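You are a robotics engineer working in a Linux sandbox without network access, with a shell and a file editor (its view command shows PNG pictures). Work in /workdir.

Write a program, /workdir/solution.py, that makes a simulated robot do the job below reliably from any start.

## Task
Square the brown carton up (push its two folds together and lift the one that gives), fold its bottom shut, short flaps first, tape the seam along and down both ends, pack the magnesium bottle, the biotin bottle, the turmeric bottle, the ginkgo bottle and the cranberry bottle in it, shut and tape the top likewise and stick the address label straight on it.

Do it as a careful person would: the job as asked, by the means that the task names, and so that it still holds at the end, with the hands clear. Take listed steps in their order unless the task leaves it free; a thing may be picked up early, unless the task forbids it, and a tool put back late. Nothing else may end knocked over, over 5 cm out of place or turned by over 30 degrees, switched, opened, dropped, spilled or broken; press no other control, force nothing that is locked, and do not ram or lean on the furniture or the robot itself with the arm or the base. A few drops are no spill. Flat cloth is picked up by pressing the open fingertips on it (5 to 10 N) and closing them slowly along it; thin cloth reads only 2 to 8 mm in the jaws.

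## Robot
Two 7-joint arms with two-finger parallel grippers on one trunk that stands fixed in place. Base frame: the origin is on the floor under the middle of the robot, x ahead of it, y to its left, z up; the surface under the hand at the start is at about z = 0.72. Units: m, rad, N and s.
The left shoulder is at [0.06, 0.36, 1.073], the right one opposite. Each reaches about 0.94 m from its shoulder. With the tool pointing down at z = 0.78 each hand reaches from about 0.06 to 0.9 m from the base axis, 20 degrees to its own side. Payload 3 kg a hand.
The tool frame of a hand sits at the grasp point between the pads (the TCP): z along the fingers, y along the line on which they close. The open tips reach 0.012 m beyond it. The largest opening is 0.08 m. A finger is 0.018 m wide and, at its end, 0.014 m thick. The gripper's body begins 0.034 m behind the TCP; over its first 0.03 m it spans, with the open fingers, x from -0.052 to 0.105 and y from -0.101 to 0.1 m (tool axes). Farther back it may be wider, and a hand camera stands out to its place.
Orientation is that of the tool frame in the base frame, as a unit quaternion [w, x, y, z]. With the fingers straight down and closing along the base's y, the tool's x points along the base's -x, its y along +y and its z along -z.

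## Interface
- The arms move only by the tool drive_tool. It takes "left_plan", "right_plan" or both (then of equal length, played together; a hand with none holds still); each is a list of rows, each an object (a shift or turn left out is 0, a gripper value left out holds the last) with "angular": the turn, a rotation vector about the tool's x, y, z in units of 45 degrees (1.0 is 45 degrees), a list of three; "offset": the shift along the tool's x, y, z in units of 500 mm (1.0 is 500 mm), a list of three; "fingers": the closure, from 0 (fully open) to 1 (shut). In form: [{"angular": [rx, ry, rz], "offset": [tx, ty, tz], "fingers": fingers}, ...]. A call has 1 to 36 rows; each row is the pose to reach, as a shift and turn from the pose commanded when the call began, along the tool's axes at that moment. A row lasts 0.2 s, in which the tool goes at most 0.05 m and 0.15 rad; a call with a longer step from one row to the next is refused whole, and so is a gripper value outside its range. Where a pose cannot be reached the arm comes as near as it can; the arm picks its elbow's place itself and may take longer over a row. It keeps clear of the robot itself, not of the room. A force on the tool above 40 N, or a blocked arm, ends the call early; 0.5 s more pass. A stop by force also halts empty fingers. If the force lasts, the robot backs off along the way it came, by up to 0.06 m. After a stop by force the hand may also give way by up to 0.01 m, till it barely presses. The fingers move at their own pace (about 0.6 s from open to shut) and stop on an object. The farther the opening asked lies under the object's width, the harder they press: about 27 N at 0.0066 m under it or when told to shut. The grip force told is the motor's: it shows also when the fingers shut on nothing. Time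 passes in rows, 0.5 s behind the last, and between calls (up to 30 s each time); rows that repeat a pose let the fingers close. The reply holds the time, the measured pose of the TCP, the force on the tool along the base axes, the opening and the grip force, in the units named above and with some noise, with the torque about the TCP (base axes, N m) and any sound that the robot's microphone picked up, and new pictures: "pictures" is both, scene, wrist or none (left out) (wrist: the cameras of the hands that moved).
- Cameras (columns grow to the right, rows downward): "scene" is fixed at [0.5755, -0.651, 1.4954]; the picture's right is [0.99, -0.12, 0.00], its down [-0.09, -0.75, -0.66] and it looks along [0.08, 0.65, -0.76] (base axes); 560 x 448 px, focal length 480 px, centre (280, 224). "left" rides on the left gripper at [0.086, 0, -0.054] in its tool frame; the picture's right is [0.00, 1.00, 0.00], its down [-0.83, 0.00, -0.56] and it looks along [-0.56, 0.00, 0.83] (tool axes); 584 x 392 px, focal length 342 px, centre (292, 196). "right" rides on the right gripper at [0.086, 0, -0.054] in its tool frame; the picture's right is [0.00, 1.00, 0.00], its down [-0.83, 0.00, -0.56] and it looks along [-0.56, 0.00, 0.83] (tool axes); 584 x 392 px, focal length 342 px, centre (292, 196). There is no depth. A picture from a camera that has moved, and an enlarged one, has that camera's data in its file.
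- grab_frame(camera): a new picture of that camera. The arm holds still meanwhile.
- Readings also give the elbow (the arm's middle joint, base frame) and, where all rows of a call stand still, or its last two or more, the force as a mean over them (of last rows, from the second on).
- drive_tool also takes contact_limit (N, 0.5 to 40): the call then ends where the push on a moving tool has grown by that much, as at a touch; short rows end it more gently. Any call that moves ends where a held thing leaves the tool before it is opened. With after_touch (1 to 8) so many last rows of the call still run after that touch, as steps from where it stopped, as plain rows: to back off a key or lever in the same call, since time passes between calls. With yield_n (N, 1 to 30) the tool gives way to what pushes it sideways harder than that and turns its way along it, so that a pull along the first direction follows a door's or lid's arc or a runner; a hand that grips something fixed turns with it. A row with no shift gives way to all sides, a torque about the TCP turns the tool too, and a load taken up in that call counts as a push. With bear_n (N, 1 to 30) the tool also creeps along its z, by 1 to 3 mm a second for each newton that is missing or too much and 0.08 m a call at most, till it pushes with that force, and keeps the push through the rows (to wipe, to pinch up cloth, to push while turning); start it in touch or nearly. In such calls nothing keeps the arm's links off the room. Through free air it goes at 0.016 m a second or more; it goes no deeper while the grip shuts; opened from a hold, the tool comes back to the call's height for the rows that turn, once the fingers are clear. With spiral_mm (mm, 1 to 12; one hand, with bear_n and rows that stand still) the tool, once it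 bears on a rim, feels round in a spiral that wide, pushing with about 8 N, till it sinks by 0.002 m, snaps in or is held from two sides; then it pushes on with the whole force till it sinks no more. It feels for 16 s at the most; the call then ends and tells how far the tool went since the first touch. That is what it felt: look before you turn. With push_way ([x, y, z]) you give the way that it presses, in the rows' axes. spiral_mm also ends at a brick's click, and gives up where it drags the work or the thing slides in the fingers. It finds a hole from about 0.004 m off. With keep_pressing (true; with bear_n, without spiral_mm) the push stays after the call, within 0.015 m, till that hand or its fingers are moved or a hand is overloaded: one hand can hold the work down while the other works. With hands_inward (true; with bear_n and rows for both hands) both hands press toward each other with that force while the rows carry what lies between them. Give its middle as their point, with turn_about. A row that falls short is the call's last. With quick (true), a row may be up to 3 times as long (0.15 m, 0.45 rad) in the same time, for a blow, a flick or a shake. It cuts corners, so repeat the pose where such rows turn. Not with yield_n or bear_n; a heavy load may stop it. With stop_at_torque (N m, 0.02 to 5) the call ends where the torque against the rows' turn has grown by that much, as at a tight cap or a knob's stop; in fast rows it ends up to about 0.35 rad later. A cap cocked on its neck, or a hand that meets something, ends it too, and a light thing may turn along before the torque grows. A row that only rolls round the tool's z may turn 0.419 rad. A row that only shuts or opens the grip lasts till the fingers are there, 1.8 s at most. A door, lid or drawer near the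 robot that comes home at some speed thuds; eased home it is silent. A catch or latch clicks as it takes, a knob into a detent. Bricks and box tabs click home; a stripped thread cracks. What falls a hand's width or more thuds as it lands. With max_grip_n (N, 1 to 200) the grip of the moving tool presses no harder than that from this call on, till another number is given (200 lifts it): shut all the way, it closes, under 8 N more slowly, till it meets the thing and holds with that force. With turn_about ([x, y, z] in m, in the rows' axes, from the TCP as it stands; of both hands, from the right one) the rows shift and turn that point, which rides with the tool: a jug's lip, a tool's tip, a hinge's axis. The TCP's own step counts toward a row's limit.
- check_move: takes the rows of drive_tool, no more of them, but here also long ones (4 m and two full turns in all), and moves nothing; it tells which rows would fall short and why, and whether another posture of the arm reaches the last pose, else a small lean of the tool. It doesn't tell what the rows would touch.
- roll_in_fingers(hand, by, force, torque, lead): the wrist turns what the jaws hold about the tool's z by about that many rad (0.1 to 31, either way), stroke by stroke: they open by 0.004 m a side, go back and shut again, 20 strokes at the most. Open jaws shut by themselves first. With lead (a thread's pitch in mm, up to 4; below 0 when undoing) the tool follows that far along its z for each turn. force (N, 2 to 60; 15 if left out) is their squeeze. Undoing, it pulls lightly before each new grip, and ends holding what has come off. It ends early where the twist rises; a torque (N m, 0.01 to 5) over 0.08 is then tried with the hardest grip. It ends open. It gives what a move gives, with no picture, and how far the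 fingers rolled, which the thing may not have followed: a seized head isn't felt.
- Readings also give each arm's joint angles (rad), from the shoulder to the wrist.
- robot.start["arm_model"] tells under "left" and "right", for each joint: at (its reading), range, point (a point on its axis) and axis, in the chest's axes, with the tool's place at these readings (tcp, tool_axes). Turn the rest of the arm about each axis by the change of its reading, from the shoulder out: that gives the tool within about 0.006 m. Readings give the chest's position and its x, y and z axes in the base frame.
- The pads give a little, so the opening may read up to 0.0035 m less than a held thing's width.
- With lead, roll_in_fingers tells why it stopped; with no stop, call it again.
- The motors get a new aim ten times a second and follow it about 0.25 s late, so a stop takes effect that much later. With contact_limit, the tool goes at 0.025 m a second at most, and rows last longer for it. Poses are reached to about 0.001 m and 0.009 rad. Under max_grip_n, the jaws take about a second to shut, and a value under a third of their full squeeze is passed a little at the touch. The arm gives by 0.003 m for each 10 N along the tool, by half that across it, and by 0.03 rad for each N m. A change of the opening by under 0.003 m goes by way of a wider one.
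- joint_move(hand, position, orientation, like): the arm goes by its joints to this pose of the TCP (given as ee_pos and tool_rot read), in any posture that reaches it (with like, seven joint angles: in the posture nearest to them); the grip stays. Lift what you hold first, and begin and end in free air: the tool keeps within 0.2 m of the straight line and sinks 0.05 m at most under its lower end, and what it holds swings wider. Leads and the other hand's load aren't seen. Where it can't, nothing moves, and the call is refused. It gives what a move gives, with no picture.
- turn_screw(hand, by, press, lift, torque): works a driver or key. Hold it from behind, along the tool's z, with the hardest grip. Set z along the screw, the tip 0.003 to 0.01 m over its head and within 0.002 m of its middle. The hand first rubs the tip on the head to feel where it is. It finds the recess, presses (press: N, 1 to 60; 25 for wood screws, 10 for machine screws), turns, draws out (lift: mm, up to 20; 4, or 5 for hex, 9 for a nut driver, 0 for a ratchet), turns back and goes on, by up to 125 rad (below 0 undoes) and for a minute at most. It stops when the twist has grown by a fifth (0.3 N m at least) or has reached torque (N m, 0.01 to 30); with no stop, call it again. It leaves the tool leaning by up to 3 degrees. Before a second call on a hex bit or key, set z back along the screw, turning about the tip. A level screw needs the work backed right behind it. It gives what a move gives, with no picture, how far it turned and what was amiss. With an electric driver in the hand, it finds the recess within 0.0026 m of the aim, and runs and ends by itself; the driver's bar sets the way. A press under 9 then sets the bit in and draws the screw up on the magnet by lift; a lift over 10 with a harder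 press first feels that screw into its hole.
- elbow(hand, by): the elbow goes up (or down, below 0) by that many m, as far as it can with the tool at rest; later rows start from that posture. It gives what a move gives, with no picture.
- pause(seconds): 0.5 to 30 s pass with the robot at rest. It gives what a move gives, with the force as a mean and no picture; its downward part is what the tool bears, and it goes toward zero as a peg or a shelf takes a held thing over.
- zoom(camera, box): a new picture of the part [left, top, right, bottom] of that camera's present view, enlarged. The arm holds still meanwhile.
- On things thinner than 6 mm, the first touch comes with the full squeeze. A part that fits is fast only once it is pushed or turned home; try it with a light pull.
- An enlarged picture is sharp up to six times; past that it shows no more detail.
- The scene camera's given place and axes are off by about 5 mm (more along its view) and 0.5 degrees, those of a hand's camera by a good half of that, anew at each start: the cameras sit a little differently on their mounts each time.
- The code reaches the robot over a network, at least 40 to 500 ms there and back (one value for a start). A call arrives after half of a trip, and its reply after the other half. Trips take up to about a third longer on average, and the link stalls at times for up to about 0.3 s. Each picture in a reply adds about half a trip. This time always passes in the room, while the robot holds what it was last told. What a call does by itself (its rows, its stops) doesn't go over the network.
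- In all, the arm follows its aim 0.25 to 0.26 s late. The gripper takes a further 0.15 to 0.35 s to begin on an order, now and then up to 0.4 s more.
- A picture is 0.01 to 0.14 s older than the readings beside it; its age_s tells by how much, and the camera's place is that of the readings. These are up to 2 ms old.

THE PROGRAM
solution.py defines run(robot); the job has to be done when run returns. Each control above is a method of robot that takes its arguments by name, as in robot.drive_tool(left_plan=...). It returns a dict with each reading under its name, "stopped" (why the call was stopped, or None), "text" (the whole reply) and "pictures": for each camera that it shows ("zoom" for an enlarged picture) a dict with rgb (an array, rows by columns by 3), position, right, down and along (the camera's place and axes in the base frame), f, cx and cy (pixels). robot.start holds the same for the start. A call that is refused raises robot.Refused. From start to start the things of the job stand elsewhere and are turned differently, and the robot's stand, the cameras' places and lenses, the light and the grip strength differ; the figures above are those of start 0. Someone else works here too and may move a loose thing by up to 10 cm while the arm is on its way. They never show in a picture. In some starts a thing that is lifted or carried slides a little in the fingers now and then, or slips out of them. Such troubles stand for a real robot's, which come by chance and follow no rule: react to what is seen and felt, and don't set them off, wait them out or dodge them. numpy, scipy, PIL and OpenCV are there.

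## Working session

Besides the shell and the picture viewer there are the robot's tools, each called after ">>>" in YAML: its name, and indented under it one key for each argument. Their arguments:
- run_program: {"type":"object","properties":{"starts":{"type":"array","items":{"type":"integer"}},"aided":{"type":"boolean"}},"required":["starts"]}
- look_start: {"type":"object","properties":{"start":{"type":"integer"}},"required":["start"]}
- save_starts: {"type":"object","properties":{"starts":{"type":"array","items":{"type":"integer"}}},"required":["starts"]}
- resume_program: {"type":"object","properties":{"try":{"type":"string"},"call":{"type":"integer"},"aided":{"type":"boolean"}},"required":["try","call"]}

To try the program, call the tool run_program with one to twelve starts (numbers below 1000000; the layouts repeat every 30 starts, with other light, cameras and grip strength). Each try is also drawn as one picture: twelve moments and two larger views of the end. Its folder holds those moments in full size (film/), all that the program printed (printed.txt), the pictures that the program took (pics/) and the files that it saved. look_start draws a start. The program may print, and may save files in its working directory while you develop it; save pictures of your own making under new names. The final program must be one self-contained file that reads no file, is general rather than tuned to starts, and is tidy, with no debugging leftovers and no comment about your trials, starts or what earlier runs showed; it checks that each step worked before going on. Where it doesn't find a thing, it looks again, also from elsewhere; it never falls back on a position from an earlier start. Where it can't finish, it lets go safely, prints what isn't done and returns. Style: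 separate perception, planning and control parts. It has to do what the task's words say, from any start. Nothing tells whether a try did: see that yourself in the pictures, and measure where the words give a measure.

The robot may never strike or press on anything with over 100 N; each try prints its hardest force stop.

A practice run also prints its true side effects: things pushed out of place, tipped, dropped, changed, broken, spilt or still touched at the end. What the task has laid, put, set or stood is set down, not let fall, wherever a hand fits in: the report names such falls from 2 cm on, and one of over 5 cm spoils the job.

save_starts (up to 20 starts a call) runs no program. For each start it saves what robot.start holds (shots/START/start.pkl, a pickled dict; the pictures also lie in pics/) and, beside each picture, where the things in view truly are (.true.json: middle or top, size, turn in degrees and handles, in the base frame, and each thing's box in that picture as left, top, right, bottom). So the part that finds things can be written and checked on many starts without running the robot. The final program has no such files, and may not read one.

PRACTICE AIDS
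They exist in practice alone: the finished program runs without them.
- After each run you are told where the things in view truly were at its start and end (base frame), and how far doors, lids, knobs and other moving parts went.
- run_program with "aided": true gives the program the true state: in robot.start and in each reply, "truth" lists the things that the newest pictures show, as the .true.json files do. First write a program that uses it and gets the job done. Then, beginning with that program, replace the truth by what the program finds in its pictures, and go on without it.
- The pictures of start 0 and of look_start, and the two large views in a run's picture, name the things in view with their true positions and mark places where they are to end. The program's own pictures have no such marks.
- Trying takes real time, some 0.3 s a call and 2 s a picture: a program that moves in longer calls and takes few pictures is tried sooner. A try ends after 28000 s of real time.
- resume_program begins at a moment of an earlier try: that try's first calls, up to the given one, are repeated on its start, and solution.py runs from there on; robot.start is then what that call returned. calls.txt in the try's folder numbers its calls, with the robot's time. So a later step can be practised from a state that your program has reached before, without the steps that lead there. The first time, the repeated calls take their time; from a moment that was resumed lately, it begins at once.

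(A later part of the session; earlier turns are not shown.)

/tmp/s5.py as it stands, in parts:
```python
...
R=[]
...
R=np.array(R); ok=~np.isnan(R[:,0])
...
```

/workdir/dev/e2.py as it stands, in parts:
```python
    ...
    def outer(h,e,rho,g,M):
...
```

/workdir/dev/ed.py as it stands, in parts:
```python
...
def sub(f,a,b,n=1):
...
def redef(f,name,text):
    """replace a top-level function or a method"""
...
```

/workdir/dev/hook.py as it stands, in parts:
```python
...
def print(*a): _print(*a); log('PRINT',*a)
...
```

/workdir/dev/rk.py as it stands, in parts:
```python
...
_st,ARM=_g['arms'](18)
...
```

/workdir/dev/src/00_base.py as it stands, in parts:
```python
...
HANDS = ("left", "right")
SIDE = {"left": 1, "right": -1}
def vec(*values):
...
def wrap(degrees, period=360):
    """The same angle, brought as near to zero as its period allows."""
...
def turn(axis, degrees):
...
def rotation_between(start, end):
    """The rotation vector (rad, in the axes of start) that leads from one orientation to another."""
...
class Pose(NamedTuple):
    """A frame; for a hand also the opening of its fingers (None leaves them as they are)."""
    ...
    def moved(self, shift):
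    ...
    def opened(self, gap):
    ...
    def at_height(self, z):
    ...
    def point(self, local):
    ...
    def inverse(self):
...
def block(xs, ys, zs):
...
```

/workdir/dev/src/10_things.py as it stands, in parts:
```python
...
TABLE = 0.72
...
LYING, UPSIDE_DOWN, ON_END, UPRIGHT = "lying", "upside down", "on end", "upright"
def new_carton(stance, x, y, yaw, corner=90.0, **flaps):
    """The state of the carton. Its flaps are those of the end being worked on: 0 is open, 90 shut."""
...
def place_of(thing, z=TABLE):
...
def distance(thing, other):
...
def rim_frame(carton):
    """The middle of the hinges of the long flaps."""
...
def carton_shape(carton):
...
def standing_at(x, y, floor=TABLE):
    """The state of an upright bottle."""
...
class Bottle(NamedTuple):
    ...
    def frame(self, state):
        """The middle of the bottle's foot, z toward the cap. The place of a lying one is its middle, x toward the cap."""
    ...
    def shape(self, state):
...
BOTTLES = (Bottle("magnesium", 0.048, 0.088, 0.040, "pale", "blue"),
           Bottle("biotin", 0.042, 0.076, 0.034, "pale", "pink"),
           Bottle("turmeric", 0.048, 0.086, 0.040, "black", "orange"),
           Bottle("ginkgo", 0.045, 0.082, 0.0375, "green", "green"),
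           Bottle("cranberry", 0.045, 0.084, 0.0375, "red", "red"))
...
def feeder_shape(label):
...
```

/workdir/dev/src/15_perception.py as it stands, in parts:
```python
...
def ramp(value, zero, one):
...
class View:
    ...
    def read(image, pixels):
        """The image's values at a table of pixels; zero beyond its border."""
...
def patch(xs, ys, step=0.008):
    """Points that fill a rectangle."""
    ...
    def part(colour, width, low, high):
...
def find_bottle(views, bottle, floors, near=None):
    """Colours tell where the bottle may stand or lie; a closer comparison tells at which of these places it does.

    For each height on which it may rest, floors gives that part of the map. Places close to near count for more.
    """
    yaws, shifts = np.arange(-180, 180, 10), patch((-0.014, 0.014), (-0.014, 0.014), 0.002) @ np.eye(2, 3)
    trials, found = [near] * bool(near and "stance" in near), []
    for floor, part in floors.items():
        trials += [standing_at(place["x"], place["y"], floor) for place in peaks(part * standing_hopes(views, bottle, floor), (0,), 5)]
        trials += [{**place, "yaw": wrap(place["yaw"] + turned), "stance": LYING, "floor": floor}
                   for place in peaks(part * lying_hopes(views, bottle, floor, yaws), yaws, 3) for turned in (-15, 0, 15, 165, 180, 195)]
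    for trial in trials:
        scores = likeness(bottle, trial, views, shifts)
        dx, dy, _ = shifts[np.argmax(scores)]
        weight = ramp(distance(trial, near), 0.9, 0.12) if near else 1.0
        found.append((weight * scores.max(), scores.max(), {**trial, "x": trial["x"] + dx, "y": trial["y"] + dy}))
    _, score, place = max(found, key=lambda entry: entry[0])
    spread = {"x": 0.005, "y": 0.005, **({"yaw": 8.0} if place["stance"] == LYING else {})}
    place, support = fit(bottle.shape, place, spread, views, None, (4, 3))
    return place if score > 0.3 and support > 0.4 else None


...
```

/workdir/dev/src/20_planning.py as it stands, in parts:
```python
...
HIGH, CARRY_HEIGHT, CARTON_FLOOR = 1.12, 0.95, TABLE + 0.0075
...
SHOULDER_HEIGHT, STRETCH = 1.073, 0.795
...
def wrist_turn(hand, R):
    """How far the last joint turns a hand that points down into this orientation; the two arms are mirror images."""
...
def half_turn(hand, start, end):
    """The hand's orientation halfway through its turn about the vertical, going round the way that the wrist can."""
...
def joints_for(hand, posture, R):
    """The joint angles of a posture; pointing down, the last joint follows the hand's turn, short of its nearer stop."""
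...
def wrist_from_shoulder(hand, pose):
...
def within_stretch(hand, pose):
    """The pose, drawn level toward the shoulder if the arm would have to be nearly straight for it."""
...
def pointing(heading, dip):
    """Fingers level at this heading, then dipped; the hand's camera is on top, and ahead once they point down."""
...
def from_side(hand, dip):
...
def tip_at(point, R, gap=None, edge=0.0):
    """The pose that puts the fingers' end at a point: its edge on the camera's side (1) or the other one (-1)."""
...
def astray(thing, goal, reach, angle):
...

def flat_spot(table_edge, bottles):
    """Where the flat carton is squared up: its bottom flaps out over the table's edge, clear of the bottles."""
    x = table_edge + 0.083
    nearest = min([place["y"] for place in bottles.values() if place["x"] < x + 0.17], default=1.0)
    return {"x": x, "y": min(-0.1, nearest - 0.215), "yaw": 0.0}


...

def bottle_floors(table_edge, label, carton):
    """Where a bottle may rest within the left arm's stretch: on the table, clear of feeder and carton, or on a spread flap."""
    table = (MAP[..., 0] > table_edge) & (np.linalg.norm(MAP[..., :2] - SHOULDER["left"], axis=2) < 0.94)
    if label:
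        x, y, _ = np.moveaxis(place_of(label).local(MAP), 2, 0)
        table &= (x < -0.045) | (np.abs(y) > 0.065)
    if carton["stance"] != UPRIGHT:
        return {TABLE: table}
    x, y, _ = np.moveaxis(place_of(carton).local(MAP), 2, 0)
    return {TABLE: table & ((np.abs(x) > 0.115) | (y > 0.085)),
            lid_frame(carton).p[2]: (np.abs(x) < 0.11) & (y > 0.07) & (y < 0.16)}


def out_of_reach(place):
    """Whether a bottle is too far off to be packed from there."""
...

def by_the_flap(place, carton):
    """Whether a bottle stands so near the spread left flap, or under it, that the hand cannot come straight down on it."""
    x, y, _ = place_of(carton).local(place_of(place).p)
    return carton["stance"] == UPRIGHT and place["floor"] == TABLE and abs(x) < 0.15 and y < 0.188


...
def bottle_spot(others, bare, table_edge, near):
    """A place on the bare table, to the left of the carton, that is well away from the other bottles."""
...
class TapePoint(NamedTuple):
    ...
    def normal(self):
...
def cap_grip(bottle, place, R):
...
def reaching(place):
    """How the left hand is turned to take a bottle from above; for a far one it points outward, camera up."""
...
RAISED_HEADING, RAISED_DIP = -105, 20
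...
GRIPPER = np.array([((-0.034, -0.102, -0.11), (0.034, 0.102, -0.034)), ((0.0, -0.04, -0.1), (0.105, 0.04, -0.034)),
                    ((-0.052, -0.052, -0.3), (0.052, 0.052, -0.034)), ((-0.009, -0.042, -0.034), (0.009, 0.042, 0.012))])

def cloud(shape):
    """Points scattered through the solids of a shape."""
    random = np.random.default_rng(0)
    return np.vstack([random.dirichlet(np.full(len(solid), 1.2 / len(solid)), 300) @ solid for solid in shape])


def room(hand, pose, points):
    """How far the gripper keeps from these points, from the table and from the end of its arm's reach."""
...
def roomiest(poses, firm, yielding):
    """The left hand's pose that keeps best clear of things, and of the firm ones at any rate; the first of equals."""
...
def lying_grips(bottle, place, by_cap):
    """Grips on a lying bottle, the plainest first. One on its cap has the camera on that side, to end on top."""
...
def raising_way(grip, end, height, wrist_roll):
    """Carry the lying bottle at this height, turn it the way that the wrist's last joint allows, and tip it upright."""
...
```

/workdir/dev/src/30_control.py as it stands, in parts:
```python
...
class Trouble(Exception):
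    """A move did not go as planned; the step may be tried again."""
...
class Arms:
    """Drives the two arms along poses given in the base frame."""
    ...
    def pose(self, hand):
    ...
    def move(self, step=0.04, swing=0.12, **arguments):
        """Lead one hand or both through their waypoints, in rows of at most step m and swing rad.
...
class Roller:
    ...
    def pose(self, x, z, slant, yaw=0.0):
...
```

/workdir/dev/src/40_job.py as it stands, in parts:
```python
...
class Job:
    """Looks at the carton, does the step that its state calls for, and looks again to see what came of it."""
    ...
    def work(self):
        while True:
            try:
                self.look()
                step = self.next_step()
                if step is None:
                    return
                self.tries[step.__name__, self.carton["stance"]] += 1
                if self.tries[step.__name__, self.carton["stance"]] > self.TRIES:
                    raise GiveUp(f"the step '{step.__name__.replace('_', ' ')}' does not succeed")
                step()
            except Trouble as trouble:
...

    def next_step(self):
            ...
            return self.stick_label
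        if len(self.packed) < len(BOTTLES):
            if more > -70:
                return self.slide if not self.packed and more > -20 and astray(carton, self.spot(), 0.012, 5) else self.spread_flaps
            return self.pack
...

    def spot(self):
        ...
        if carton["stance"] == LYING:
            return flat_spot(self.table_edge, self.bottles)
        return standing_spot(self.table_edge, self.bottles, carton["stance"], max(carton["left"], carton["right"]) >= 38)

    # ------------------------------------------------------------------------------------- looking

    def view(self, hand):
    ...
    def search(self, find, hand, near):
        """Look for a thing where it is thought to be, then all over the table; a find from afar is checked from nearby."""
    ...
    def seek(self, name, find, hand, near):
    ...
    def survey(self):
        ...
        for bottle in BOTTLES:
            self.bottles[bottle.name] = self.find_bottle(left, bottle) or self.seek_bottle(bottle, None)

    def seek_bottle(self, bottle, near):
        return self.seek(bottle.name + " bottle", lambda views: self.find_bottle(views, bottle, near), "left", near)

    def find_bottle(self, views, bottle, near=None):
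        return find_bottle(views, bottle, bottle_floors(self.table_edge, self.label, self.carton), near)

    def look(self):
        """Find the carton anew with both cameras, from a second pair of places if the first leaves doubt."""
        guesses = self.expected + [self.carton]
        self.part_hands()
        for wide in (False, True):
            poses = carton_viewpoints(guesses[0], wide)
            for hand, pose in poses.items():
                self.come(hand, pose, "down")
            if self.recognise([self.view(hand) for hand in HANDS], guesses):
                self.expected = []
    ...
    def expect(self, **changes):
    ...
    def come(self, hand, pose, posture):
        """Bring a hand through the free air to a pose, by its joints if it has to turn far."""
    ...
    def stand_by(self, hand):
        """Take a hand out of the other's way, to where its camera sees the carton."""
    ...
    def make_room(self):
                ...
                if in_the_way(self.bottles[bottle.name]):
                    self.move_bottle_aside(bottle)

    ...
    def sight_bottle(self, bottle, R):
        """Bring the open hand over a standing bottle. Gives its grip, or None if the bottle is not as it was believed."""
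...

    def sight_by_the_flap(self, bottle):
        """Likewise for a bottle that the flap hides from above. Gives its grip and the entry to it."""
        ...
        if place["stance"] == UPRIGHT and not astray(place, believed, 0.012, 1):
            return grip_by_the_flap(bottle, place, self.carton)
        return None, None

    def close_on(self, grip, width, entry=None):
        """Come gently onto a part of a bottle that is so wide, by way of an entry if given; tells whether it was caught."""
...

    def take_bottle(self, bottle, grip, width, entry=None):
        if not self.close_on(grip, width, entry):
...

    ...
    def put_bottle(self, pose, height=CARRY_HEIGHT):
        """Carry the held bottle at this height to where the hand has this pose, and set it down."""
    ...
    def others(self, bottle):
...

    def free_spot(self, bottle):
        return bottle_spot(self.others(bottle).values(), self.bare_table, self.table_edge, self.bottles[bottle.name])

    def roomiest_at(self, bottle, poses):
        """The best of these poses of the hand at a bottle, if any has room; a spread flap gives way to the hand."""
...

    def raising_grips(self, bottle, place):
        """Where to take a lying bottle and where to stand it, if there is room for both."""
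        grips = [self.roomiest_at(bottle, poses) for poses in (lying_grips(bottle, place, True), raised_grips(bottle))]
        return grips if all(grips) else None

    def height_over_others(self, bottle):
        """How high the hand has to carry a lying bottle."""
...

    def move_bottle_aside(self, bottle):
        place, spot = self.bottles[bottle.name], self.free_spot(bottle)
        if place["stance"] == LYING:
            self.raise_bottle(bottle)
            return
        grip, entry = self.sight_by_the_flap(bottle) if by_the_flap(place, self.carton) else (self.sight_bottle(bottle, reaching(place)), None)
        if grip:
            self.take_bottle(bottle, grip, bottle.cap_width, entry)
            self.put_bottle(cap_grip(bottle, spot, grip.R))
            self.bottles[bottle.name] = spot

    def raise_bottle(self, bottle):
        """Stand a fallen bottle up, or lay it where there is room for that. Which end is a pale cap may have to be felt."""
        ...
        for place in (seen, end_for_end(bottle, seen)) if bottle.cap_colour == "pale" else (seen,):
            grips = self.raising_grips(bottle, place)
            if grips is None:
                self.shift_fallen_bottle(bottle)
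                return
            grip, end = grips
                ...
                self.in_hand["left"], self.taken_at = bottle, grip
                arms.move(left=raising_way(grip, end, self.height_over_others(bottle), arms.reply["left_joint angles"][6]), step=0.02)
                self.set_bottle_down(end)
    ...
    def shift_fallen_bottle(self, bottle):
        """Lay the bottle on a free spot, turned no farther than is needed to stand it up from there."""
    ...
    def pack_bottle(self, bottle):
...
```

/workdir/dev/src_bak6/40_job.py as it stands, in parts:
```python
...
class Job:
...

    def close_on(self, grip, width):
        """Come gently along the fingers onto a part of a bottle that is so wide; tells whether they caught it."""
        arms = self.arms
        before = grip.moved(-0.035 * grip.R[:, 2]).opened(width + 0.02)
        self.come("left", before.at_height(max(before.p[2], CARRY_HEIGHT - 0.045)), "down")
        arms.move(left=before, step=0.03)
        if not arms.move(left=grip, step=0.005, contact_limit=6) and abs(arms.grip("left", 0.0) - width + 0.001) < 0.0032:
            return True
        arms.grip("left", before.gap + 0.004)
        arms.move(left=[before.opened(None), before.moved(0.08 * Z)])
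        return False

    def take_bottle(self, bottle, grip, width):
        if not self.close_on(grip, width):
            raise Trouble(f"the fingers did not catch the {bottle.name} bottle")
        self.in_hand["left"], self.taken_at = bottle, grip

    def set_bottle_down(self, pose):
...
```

View /tmp/a.png

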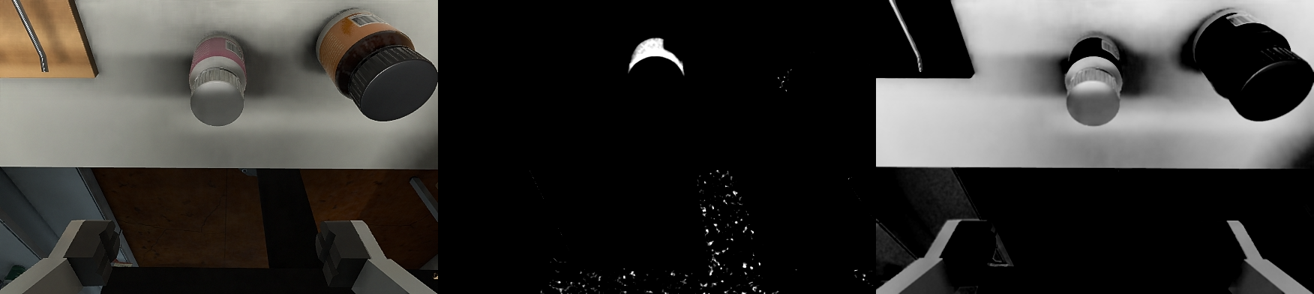

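```bash
cd /workdir; cp -r dev/src dev/src_bak8; cat > /tmp/e.py <<'EOF'
exec(open('/workdir/dev/ed.py').read())
import re
def cut(F,name):
    s=open(F).read(); m=re.search(r'^( *)def %s\(.*?(?=^\1?\S|^ {0,4}def |^ {0,4}#|\Z)'%name,s,re.S|re.M)
    ind=len(m.group(1)); L_=s[m.start():].split('\n'); k=1
    while k<len(L_) and (not L_[k].strip() or len(L_[k])-len(L_[k].lstrip())>ind): k+=1
    open(F,'w').write(s[:m.start()]+'\n'.join(L_[k:]))
sub(P,'weight = ramp(distance(trial, near), 0.9, 0.12) if near else 1.0','weight = 1.4 if trial is near else ramp(distance(trial, near), 0.9, 0.12) if near else 1.0')
cut(L,'grip_by_the_flap'); cut(J,'sight_by_the_flap'); cut(J,'roomiest_at'); cut(J,'raising_grips'); cut(J,'free_spot')
sub(L,'''def bottle_floors(''','''def packing_spot(table_edge, aside=False):
    """Where the open carton is packed, or where it stands aside to make room for the hand at a bottle."""
    return {"x": table_edge + 0.083 + 0.02 * aside, "y": -0.125 - 0.11 * aside, "yaw": 0.0}


def rim_hold(hand):
    """In the rim's frame: two fingertips on the hinge of a spread long flap."""
    return tip_at(vec(0, 0.069 * SIDE[hand], 0), from_side(hand, 40), 0.06, -1)


def bottle_floors(''')
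redef(L,'by_the_flap','''def by_the_flap(place, carton):
    """Whether a bottle is so near the spread left flap, or under it, that the hand cannot come straight down on it."""
    x, y, _ = place_of(carton).local(place_of(place).p)
    return abs(x) < 0.15 and y < 0.182
''')
redef(L,'cloud','''def cloud(shape):
    """Points scattered through the solids of a shape and under them: a hand that comes from above cannot be there."""
    random = np.random.default_rng(0)
    points = np.vstack([random.dirichlet(np.full(len(solid), 1.2 / len(solid)), 200) @ solid for solid in shape])
    return np.vstack([points, points - np.outer(random.random(len(points)) * (points[:, 2] - TABLE), Z)])
''')
redef(L,'room','''def room(pose, points):
    """How far the left gripper keeps from these points, from the table and from the ends of its arm's and wrist's ranges."""
    local = pose.local(points)[:, None]
    lowest = min(pose.point(block(*part.T))[:, 2].min() for part in GRIPPER)
    slack = STRETCH - np.linalg.norm(wrist_from_shoulder("left", pose)) if -190 < wrist_turn("left", pose.R) < 76 else -1.0
    return min(np.maximum(GRIPPER[:, 0] - local, local - GRIPPER[:, 1]).max(2).min(), lowest - TABLE + 0.004, slack)
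''')
redef(L,'roomiest','''def roomiest(poses, points):
    """The left hand's pose that keeps best clear of these points, if any does; the first of equals."""
    best = max(poses, key=lambda pose: min(room(pose, points), 0.008))
    return best if room(best, points) > -0.002 else None
''')
redef(L,'raised_grips','''def raising_grips(bottle, place, obstacles):
    """Where to take a lying bottle by its cap, and where the hand has stood it up, if there is room for both."""
    ends = [Pose(vec(x, y, TABLE + bottle.height - 0.007), pointing(RAISED_HEADING, RAISED_DIP))
            for y in (0.12, 0.15, 0.19) for x in (0.68, 0.65, 0.72, 0.62)]
    grip = roomiest(lying_grips(bottle, place, True), obstacles)
    end = grip and roomiest(ends, obstacles)
    return end and (grip, end)


def shifting_grips(bottle, place, grip, obstacles):
    """How to lay a bottle, held by this grip, where it can be stood up or at least taken afresh: its new state and grip."""
    upright = grip.R[2, 2] < -0.9
    yaws = sorted((-120, 180, 120, 60), key=lambda yaw: abs(wrap(yaw - place["yaw"]))) if upright else [place["yaw"]]
    for yaw in yaws:
        for x, y in sorted(patch((0.63, 0.73), (0.04, 0.2), 0.03), key=lambda spot: np.hypot(*(spot - (0.67, 0.12)))):
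            goal = {"stance": LYING, "x": x, "y": y, "yaw": yaw, "floor": TABLE}
            end = bottle.frame(goal) @ bottle.frame(place).inverse() @ grip
            if (np.hypot(*(obstacles[:, :2] - (x, y)).T).min() > 0.055 and room(end, obstacles) > 0.002
                    and (not upright or raising_grips(bottle, goal, obstacles))):
                return goal, end
    return None
''')
redef(L,'raising_way','''def raising_way(grip, end, height):
    """Carry the lying bottle at this height, turn it the way that the wrist's last joint allows, and tip it upright."""
    swing = wrist_turn("left", end.R) - wrist_turn("left", grip.R)
    over = Pose(vec(end.p[0], end.p[1], height), pointing(RAISED_HEADING, 90 + RAISED_DIP))
    turning = [over._replace(R=turn(Z, -k * swing) @ over.R) for k in np.linspace(1, 0, 5)]
    tipping = [Pose(end.p, pointing(RAISED_HEADING, dip)).at_height(max(height, end.p[2] + 0.012))
               for dip in (90 + RAISED_DIP - 20, RAISED_DIP)]
    return [grip.moved(0.01 * Z), grip.moved(0.3 * (end.p - grip.p)).at_height(height), *turning, *tipping]
''')
redef(J,'close_on','''    def close_on(self, grip, width):
        """Come gently onto a part of a bottle that is so wide; tells whether it was caught."""
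        arms, before = self.arms, grip.moved(-0.035 * grip.R[:, 2]).opened(width + 0.02)
        self.come("left", before.at_height(max(before.p[2], CARRY_HEIGHT - 0.045)), "down")
        arms.move(left=before, step=0.03)
        if not arms.move(left=grip, step=0.005, contact_limit=6) and abs(arms.grip("left", 0.0) - width + 0.001) < 0.0032:
            return True
        arms.grip("left", before.gap + 0.004)
        arms.move(left=[before.opened(None), before.moved(0.08 * Z)])
        return False
''')
redef(J,'take_bottle','''    def take_bottle(self, bottle, grip, width):
        if not self.close_on(grip, width):
            raise Trouble(f"the fingers did not catch the {bottle.name} bottle")
        self.in_hand["left"], self.taken_at = bottle, grip
''')
sub(J,'''    def height_over_others(''','''    def obstacles(self, bottle, carton):
        """What the hand has to keep clear of at this bottle, with the carton in this state."""
        solids = [solid for other, state in self.others(bottle).items() for solid in other.shape(state)]
        return cloud(solids + carton_shape(carton) + (feeder_shape(self.label) if self.label else []))

    def way_to_shift(self, bottle, place, carton):
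        """A grip on a lying bottle, with its new state and grip, if there is room; at need the hand presses the flap down."""
        grips, obstacles = lying_grips(bottle, place, False), self.obstacles(bottle, carton)
        grip = roomiest(grips, obstacles) or roomiest(grips, self.obstacles(bottle, {**carton, "left": -150.0}))
        goal_and_end = grip and shifting_grips(bottle, place, grip, obstacles)
        return goal_and_end and (grip, *goal_and_end)

    def height_over_others(''')
redef(J,'move_bottle_aside','''    def move_bottle_aside(self, bottle):
        place = self.bottles[bottle.name]
        if place["stance"] == LYING:
            self.raise_bottle(bottle)
            return
        spot = bottle_spot(self.others(bottle).values(), self.bare_table, self.table_edge, place)
        grip = self.sight_bottle(bottle, reaching(place))
        if grip:
            self.take_bottle(bottle, grip, bottle.cap_width)
            self.put_bottle(cap_grip(bottle, spot, grip.R))
            self.bottles[bottle.name] = spot
''')
sub(J,'''            grips = self.raising_grips(bottle, place)
            if grips is None:
                self.shift_fallen_bottle(bottle)
''','''            grips = raising_grips(bottle, place, self.obstacles(bottle, self.carton))
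            if grips is None:
                self.shift_fallen_bottle(bottle, place)
''')
sub(J,'self.height_over_others(bottle), arms.reply["left_joint angles"][6]), step','self.height_over_others(bottle)), step')
redef(J,'shift_fallen_bottle','''    def shift_fallen_bottle(self, bottle, place):
        way = self.way_to_shift(bottle, place, self.carton)
        if way is None:
            raise Trouble(f"there is no room to take the {bottle.name} bottle")
        grip, goal, end = way
        self.take_bottle(bottle, grip, bottle.width)
        height = self.height_over_others(bottle)
        self.arms.move(left=[pose.at_height(height) for pose in (grip, grip._replace(p=end.p), Pose(end.p, half_turn("left", grip.R, end.R)))],
                       step=0.035)
        self.put_bottle(end, height)
        self.bottles[bottle.name] = goal
''')
redef(J,'pack','''    def next_bottle(self):
        """The bottle whose turn it is; a fallen one waits while there is no room to stand it up."""
        carton = {**self.carton, **packing_spot(self.table_edge, True)}

        def blocked(bottle):
            place = self.bottles[bottle.name]
            return place["stance"] == LYING and not (raising_grips(bottle, place, self.obstacles(bottle, carton))
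                                                     or self.way_to_shift(bottle, place, carton))

        return min((bottle for bottle in BOTTLES if bottle.name in self.bottles), key=blocked, default=None)

    def needs_room(self, bottle):
        """Whether the carton has to stand aside for the hand to get at this bottle."""
        place, spot = self.bottles[bottle.name], packing_spot(self.table_edge)
        near = by_the_flap(place, spot if astray(self.carton, spot, *SEATED) else self.carton)
        return place["floor"] == TABLE and (place["stance"] == LYING or near)

    def drag(self, goal=None):
        """Draw the open carton over the table to its spot, with the fingertips of both hands on its long rims."""
        arms, rim, goal = self.arms, rim_frame(self.carton), {**self.carton, **(goal or self.spot())}
        holds = {hand: rim @ rim_hold(hand) for hand in HANDS}
        for hand, hold in holds.items():
            self.come(hand, hold.moved(vec(0, 0.1 * SIDE[hand], 0.1)), "from the side")
        arms.move(**{hand: [hold.moved(0.06 * Z), hold.moved(0.015 * Z)] for hand, hold in holds.items()})
        for hand, hold in holds.items():
            if not arms.move(**{hand: hold.moved(-0.004 * Z)}, step=0.005, contact_limit=3):
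                raise Trouble("the fingers did not meet the carton's rim")
        bearing = {"bear_n": 6, "push_way": (-Z @ holds["left"].R).tolist()}
        arms.move(**{hand: [arms.aim[hand]] * 4 for hand in HANDS}, **bearing)
        self.expect(**goal)
        arms.move(**{hand: rim_frame(goal) @ rim.inverse() @ arms.aim[hand] for hand in HANDS}, step=0.006, swing=0.025, **bearing)
        arms.move(**{hand: [arms.aim[hand].moved(vec(0, out * SIDE[hand], up)) for out, up in ((0, 0.03), (0.08, 0.14))] for hand in HANDS})

    def pack(self):
        """Pack the bottles in turn, for as long as the carton stands where it should; an awkward one is set right first."""
        self.stand_by("right")
        for _ in range(2 * len(BOTTLES)):
            bottle = self.next_bottle()
            if bottle is None or astray(self.carton, self.spot(), *SEATED):
                return
            place = self.bottles[bottle.name]
            if place["stance"] == LYING or out_of_reach(place) or self.needs_room(bottle):
                self.move_bottle_aside(bottle)
            else:
                self.pack_bottle(bottle)
''')
sub(J,'''        if len(self.packed) < len(BOTTLES):
            if more > -70:
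''','''        if more < -60 and max(carton["far"], carton["near"]) < 40 and astray(carton, self.spot(), *SEATED):
            return self.drag
        if len(self.packed) < len(BOTTLES):
            if more > -70:
''')
sub(J,'''            return flat_spot(self.table_edge, self.bottles)
''','''            return flat_spot(self.table_edge, self.bottles)
        if carton["stance"] == UPRIGHT and max(carton["left"], carton["right"]) < -60:
            bottle = self.next_bottle()
            return packing_spot(self.table_edge, bool(bottle) and self.needs_room(bottle))
''')
sub(J,'''                self.tries[step.__name__, self.carton["stance"]] += 1
                if self.tries[step.__name__, self.carton["stance"]] > self.TRIES:
''','''                stage = step.__name__, self.carton["stance"], len(self.packed)
                self.tries[stage] += 1
                if self.tries[stage] > self.TRIES:
''')
redef(J,'seek_bottle','''    def seek_bottle(self, bottle, near):
        """If it is not found while the carton's flaps are spread, the carton is drawn aside for a second search."""
        def find(views):
            return self.find_bottle(views, bottle, near)

        aside = packing_spot(self.table_edge, True)
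        if max(self.carton["left"], self.carton["right"]) < -60 and astray(self.carton, aside, *SEATED):
            found = self.search(find, "left", near)
            if found:
                return found
            self.drag(aside)
            self.look()
            self.stand_by("right")
        return self.seek(bottle.name + " bottle", find, "left", near)
''')
sub(L,'''def flat_spot(''','''# How far, and by how many degrees, the open carton may stand off its spot.
SEATED = 0.022, 6


def flat_spot(''')
EOF
python3 /tmp/e.py; python3 dev/lint.py; cat > /tmp/scan.py <<'EOF'
exec(open('/workdir/dev/rk.py').read())
exec(open('/workdir/dev/src/30_control.py').read()); exec(open('/workdir/dev/src/40_job.py').read())
import sys,time
from collections import Counter
from multiprocessing import Pool
Arms.__init__=lambda s,r:None
A_=ARM['left']
def dense(way):
    out=[way[0]]
    for a,b in zip(way,way[1:]):
        sp=rotation_between(a.R,b.R); n=int(max(np.linalg.norm(b.p-a.p)/.04,np.linalg.norm(sp)/.2))+1
        out+=[Pose(a.p+k*(b.p-a.p),a.R@Rotation.from_rotvec(k*sp).as_matrix()) for k in np.arange(1,n+1)/n]
    return out
def go(way,hand='left'):
    a=ARM[hand]; g=way[0]; b=g.moved(-.035*g.R[:,2]); top=within_stretch(hand,b.at_height(1.08))
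    q=np.array(joints_for(hand,'down',g.R)); worst=0;m=9
    q,e=a.ik(top.p,top.R,q,n=80,centre=.02)
    if e>.002: return 'start',0
    for i,p in enumerate(dense([top,b.at_height(.905),b]+way)):
        q,e=a.ik(p.p,p.R,q,n=12,centre=.02)
        mm=np.minimum(q-a.lim[:,0],a.lim[:,1]-q)
        if e>.004: return 'fail j%d'%(mm.argmin()+1),i
        m=min(m,mm.min())
    return 'ok',m
def one(seed):
    r=np.random.default_rng(seed); s=Job(None); s.table_edge=.544; s.label=dict(x=.925,y=.22,yaw=0.,z=.795)
    s.carton=new_carton(UPRIGHT,.647,-.235,0,92,left=-88.,right=-88.); k=r.integers(5); b=BOTTLES[k]
    P=[(.61,.12),(.65,.23),(.71,.11),(.745,.22),(.82,.1)]
    s.bottles={o.name:standing_at(*(p+r.normal(0,.012,2))) for o,p in list(zip(BOTTLES,P))[k+1:]}
    while 1:
        pl=dict(stance=LYING,x=r.uniform(.57,.86),y=r.uniform(-.02,.3),yaw=r.uniform(-180,180),floor=TABLE)
        if all(distance(pl,o)>.06 for o in s.bottles.values()) and distance(pl,s.label)>.1: break
    s.bottles[b.name]=pl; hist=[]; p0=dict(pl)
    for _ in range(5):
        pl=s.bottles[b.name]; g=raising_grips(b,pl,s.obstacles(b,s.carton)); h=s.height_over_others(b)
        if g: hist.append('raise '+go([g[0]]+raising_way(*g,h)+[g[1]])[0]); break
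        w=s.way_to_shift(b,pl,s.carton)
        if w:
            g,goal,end=w; hist.append('shift '+go([g]+[p.at_height(h) for p in (g,g._replace(p=end.p),Pose(end.p,half_turn('left',g.R,end.R)),end)]+[end])[0]); s.bottles[b.name]=goal
        elif len(s.bottles)>1: hist.append('wait'); del s.bottles[next(iter(s.bottles))]; s.bottles={b.name:pl}
        else: hist.append('STUCK'); break
    return tuple(hist),p0
t=time.time(); R=Pool(4).map(one,range(300)); print(time.time()-t)
for k,v in Counter(h for h,_ in R).most_common(): print(v,k,[tuple(round(float(p[n]),2) for n in ('x','y','yaw')) for h,p in R if h==k][:5] if any('ok' not in x and x!='wait' for x in k) else '')
EOF
nproc; OMP_NUM_THREADS=1 python3 /tmp/scan.py
```

```text
long lines 6 max 144
2Traceback (most recent call last):
  File "/tmp/e.py", line 9, in <module>
    cut(L,'grip_by_the_flap'); cut(J,'sight_by_the_flap'); cut(J,'roomiest_at'); cut(J,'raising_grips'); cut(J,'free_spot')
    ~~~^^^^^^^^^^^^^^^^^^^^^^
  File "/tmp/e.py", line 4, in cut
    s=open(F).read(); m=re.search(r'^( *)def %s\(.*?(?=^\1?\S|^ {0,4}def |^ {0,4}#|\Z)'%name,s,re.S|re.M)
      ~~~~^^^
FileNotFoundError: [Errno 2] No such file or directory: '20_planning.py'
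multiprocessing.pool.RemoteTraceback: 
"""
Traceback (most recent call last):
  File "/tmp/scan.py", line 35, in one
    pl=s.bottles[b.name]; g=raising_grips(b,pl,s.obstacles(b,s.carton)); h=s.height_over_others(b)
                            ^^^^^^^^^^^^^
NameError: name 'raising_grips' is not defined. Did you mean: 'raised_grips'?
"""

The above exception was the direct cause of the following exception:

Traceback (most recent call last):
  File "/tmp/scan.py", line 43, in <module>
    t=time.time(); R=Pool(4).map(one,range(300)); print(time.time()-t)
                     ~~~~~~~~~~~^^^^^^^^^^^^^^^^
NameError: name 'raising_grips' is not defined
```

```bash
cd /workdir; cat /tmp/e.py; cat dev/ed.py
```

```text
exec(open('/workdir/dev/ed.py').read())
import re
def cut(F,name):
    s=open(F).read(); m=re.search(r'^( *)def %s\(.*?(?=^\1?\S|^ {0,4}def |^ {0,4}#|\Z)'%name,s,re.S|re.M)
    ind=len(m.group(1)); L_=s[m.start():].split('\n'); k=1
    while k<len(L_) and (not L_[k].strip() or len(L_[k])-len(L_[k].lstrip())>ind): k+=1
    open(F,'w').write(s[:m.start()]+'\n'.join(L_[k:]))
sub(P,'weight = ramp(distance(trial, near), 0.9, 0.12) if near else 1.0','weight = 1.4 if trial is near else ramp(distance(trial, near), 0.9, 0.12) if near else 1.0')
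cut(L,'grip_by_the_flap'); cut(J,'sight_by_the_flap'); cut(J,'roomiest_at'); cut(J,'raising_grips'); cut(J,'free_spot')
sub(L,'''def bottle_floors(''','''def packing_spot(table_edge, aside=False):
    """Where the open carton is packed, or where it stands aside to make room for the hand at a bottle."""
    return {"x": table_edge + 0.083 + 0.02 * aside, "y": -0.125 - 0.11 * aside, "yaw": 0.0}


def rim_hold(hand):
    """In the rim's frame: two fingertips on the hinge of a spread long flap."""
    return tip_at(vec(0, 0.069 * SIDE[hand], 0), from_side(hand, 40), 0.06, -1)


def bottle_floors(''')
redef(L,'by_the_flap','''def by_the_flap(place, carton):
    """Whether a bottle is so near the spread left flap, or under it, that the hand cannot come straight down on it."""
    x, y, _ = place_of(carton).local(place_of(place).p)
    return abs(x) < 0.15 and y < 0.182
''')
redef(L,'cloud','''def cloud(shape):
    """Points scattered through the solids of a shape and under them: a hand that comes from above cannot be there."""
    random = np.random.default_rng(0)
    points = np.vstack([random.dirichlet(np.full(len(solid), 1.2 / len(solid)), 200) @ solid for solid in shape])
    return np.vstack([points, points - np.outer(random.random(len(points)) * (points[:, 2] - TABLE), Z)])
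''')
redef(L,'room','''def room(pose, points):
    """How far the left gripper keeps from these points, from the table and from the ends of its arm's and wrist's ranges."""
    local = pose.local(points)[:, None]
    lowest = min(pose.point(block(*part.T))[:, 2].min() for part in GRIPPER)
    slack = STRETCH - np.linalg.norm(wrist_from_shoulder("left", pose)) if -190 < wrist_turn("left", pose.R) < 76 else -1.0
    return min(np.maximum(GRIPPER[:, 0] - local, local - GRIPPER[:, 1]).max(2).min(), lowest - TABLE + 0.004, slack)
''')
redef(L,'roomiest','''def roomiest(poses, points):
    """The left hand's pose that keeps best clear of these points, if any does; the first of equals."""
    best = max(poses, key=lambda pose: min(room(pose, points), 0.008))
    return best if room(best, points) > -0.002 else None
''')
redef(L,'raised_grips','''def raising_grips(bottle, place, obstacles):
    """Where to take a lying bottle by its cap, and where the hand has stood it up, if there is room for both."""
    ends = [Pose(vec(x, y, TABLE + bottle.height - 0.007), pointing(RAISED_HEADING, RAISED_DIP))
            for y in (0.12, 0.15, 0.19) for x in (0.68, 0.65, 0.72, 0.62)]
    grip = roomiest(lying_grips(bottle, place, True), obstacles)
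    end = grip and roomiest(ends, obstacles)
    return end and (grip, end)


def shifting_grips(bottle, place, grip, obstacles):
    """How to lay a bottle, held by this grip, where it can be stood up or at least taken afresh: its new state and grip."""
    upright = grip.R[2, 2] < -0.9
    yaws = sorted((-120, 180, 120, 60), key=lambda yaw: abs(wrap(yaw - place["yaw"]))) if upright else [place["yaw"]]
    for yaw in yaws:
        for x, y in sorted(patch((0.63, 0.73), (0.04, 0.2), 0.03), key=lambda spot: np.hypot(*(spot - (0.67, 0.12)))):
            goal = {"stance": LYING, "x": x, "y": y, "yaw": yaw, "floor": TABLE}
            end = bottle.frame(goal) @ bottle.frame(place).inverse() @ grip
            if (np.hypot(*(obstacles[:, :2] - (x, y)).T).min() > 0.055 and room(end, obstacles) > 0.002
                    and (not upright or raising_grips(bottle, goal, obstacles))):
                return goal, end
    return None
''')
redef(L,'raising_way','''def raising_way(grip, end, height):
    """Carry the lying bottle at this height, turn it the way that the wrist's last joint allows, and tip it upright."""
    swing = wrist_turn("left", end.R) - wrist_turn("left", grip.R)
    over = Pose(vec(end.p[0], end.p[1], height), pointing(RAISED_HEADING, 90 + RAISED_DIP))
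    turning = [over._replace(R=turn(Z, -k * swing) @ over.R) for k in np.linspace(1, 0, 5)]
    tipping = [Pose(end.p, pointing(RAISED_HEADING, dip)).at_height(max(height, end.p[2] + 0.012))
               for dip in (90 + RAISED_DIP - 20, RAISED_DIP)]
    return [grip.moved(0.01 * Z), grip.moved(0.3 * (end.p - grip.p)).at_height(height), *turning, *tipping]
''')
redef(J,'close_on','''    def close_on(self, grip, width):
        """Come gently onto a part of a bottle that is so wide; tells whether it was caught."""
        arms, before = self.arms, grip.moved(-0.035 * grip.R[:, 2]).opened(width + 0.02)
        self.come("left", before.at_height(max(before.p[2], CARRY_HEIGHT - 0.045)), "down")
        arms.move(left=before, step=0.03)
        if not arms.move(left=grip, step=0.005, contact_limit=6) and abs(arms.grip("left", 0.0) - width + 0.001) < 0.0032:
            return True
        arms.grip("left", before.gap + 0.004)
        arms.move(left=[before.opened(None), before.moved(0.08 * Z)])
        return False
''')
redef(J,'take_bottle','''    def take_bottle(self, bottle, grip, width):
        if not self.close_on(grip, width):
            raise Trouble(f"the fingers did not catch the {bottle.name} bottle")
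        self.in_hand["left"], self.taken_at = bottle, grip
''')
sub(J,'''    def height_over_others(''','''    def obstacles(self, bottle, carton):
        """What the hand has to keep clear of at this bottle, with the carton in this state."""
        solids = [solid for other, state in self.others(bottle).items() for solid in other.shape(state)]
        return cloud(solids + carton_shape(carton) + (feeder_shape(self.label) if self.label else []))

    def way_to_shift(self, bottle, place, carton):
        """A grip on a lying bottle, with its new state and grip, if there is room; at need the hand presses the flap down."""
        grips, obstacles = lying_grips(bottle, place, False), self.obstacles(bottle, carton)
        grip = roomiest(grips, obstacles) or roomiest(grips, self.obstacles(bottle, {**carton, "left": -150.0}))
        goal_and_end = grip and shifting_grips(bottle, place, grip, obstacles)
        return goal_and_end and (grip, *goal_and_end)

    def height_over_others(''')
redef(J,'move_bottle_aside','''    def move_bottle_aside(self, bottle):
        place = self.bottles[bottle.name]
        if place["stance"] == LYING:
            self.raise_bottle(bottle)
            return
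        spot = bottle_spot(self.others(bottle).values(), self.bare_table, self.table_edge, place)
        grip = self.sight_bottle(bottle, reaching(place))
        if grip:
            self.take_bottle(bottle, grip, bottle.cap_width)
            self.put_bottle(cap_grip(bottle, spot, grip.R))
            self.bottles[bottle.name] = spot
''')
sub(J,'''            grips = self.raising_grips(bottle, place)
            if grips is None:
                self.shift_fallen_bottle(bottle)
''','''            grips = raising_grips(bottle, place, self.obstacles(bottle, self.carton))
            if grips is None:
                self.shift_fallen_bottle(bottle, place)
''')
sub(J,'self.height_over_others(bottle), arms.reply["left_joint angles"][6]), step','self.height_over_others(bottle)), step')
redef(J,'shift_fallen_bottle','''    def shift_fallen_bottle(self, bottle, place):
        way = self.way_to_shift(bottle, place, self.carton)
        if way is None:
            raise Trouble(f"there is no room to take the {bottle.name} bottle")
        grip, goal, end = way
        self.take_bottle(bottle, grip, bottle.width)
        height = self.height_over_others(bottle)
        self.arms.move(left=[pose.at_height(height) for pose in (grip, grip._replace(p=end.p), Pose(end.p, half_turn("left", grip.R, end.R)))],
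                       step=0.035)
        self.put_bottle(end, height)
        self.bottles[bottle.name] = goal
''')
redef(J,'pack','''    def next_bottle(self):
        """The bottle whose turn it is; a fallen one waits while there is no room to stand it up."""
        carton = {**self.carton, **packing_spot(self.table_edge, True)}

        def blocked(bottle):
            place = self.bottles[bottle.name]
            return place["stance"] == LYING and not (raising_grips(bottle, place, self.obstacles(bottle, carton))
                                                     or self.way_to_shift(bottle, place, carton))

        return min((bottle for bottle in BOTTLES if bottle.name in self.bottles), key=blocked, default=None)

    def needs_room(self, bottle):
        """Whether the carton has to stand aside for the hand to get at this bottle."""
        place, spot = self.bottles[bottle.name], packing_spot(self.table_edge)
        near = by_the_flap(place, spot if astray(self.carton, spot, *SEATED) else self.carton)
        return place["floor"] == TABLE and (place["stance"] == LYING or near)

    def drag(self, goal=None):
        """Draw the open carton over the table to its spot, with the fingertips of both hands on its long rims."""
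        arms, rim, goal = self.arms, rim_frame(self.carton), {**self.carton, **(goal or self.spot())}
        holds = {hand: rim @ rim_hold(hand) for hand in HANDS}
        for hand, hold in holds.items():
            self.come(hand, hold.moved(vec(0, 0.1 * SIDE[hand], 0.1)), "from the side")
        arms.move(**{hand: [hold.moved(0.06 * Z), hold.moved(0.015 * Z)] for hand, hold in holds.items()})
        for hand, hold in holds.items():
            if not arms.move(**{hand: hold.moved(-0.004 * Z)}, step=0.005, contact_limit=3):
                raise Trouble("the fingers did not meet the carton's rim")
        bearing = {"bear_n": 6, "push_way": (-Z @ holds["left"].R).tolist()}
        arms.move(**{hand: [arms.aim[hand]] * 4 for hand in HANDS}, **bearing)
        self.expect(**goal)
        arms.move(**{hand: rim_frame(goal) @ rim.inverse() @ arms.aim[hand] for hand in HANDS}, step=0.006, swing=0.025, **bearing)
        arms.move(**{hand: [arms.aim[hand].moved(vec(0, out * SIDE[hand], up)) for out, up in ((0, 0.03), (0.08, 0.14))] for hand in HANDS})

    def pack(self):
        """Pack the bottles in turn, for as long as the carton stands where it should; an awkward one is set right first."""
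        self.stand_by("right")
        for _ in range(2 * len(BOTTLES)):
            bottle = self.next_bottle()
            if bottle is None or astray(self.carton, self.spot(), *SEATED):
                return
            place = self.bottles[bottle.name]
            if place["stance"] == LYING or out_of_reach(place) or self.needs_room(bottle):
                self.move_bottle_aside(bottle)
            else:
                self.pack_bottle(bottle)
''')
sub(J,'''        if len(self.packed) < len(BOTTLES):
            if more > -70:
''','''        if more < -60 and max(carton["far"], carton["near"]) < 40 and astray(carton, self.spot(), *SEATED):
            return self.drag
        if len(self.packed) < len(BOTTLES):
            if more > -70:
''')
sub(J,'''            return flat_spot(self.table_edge, self.bottles)
''','''            return flat_spot(self.table_edge, self.bottles)
        if carton["stance"] == UPRIGHT and max(carton["left"], carton["right"]) < -60:
            bottle = self.next_bottle()
            return packing_spot(self.table_edge, bool(bottle) and self.needs_room(bottle))
''')
sub(J,'''                self.tries[step.__name__, self.carton["stance"]] += 1
                if self.tries[step.__name__, self.carton["stance"]] > self.TRIES:
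''','''                stage = step.__name__, self.carton["stance"], len(self.packed)
                self.tries[stage] += 1
                if self.tries[stage] > self.TRIES:
''')
redef(J,'seek_bottle','''    def seek_bottle(self, bottle, near):
        """If it is not found while the carton's flaps are spread, the carton is drawn aside for a second search."""
        def find(views):
            return self.find_bottle(views, bottle, near)

        aside = packing_spot(self.table_edge, True)
        if max(self.carton["left"], self.carton["right"]) < -60 and astray(self.carton, aside, *SEATED):
            found = self.search(find, "left", near)
            if found:
                return found
            self.drag(aside)
            self.look()
            self.stand_by("right")
        return self.seek(bottle.name + " bottle", find, "left", near)
''')
sub(L,'''def flat_spot(''','''# How far, and by how many degrees, the open carton may stand off its spot.
SEATED = 0.022, 6


def flat_spot(''')
import re
def sub(f,a,b,n=1):
    f='/workdir/dev/src/'+f; s=open(f).read(); assert s.count(a)>=1,(f,a[:60]); 
    if n==1: assert s.count(a)==1,('multi',a[:60])
    open(f,'w').write(s.replace(a,b))
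def redef(f,name,text):
    """replace a top-level function or a method"""
    f='/workdir/dev/src/'+f; s=open(f).read()
    m=list(re.finditer(r'^( *)def %s\(.*?(?=^\1(def |class |@|# -|[A-Z_]+(, [A-Z_]+)* = )|^(def |class )|\Z)'%name,s,re.S|re.M)); assert len(m)==1,(name,len(m)); m=m[0]
    old=m.group(0); tail=old[len(old.rstrip('\n')):]
    open(f,'w').write(s[:m.start()]+(text.strip('\n')+tail if text else '')+s[m.end():])
B,T,P,L,C,J='00_base.py','10_things.py','15_perception.py','20_planning.py','30_control.py','40_job.py'
```

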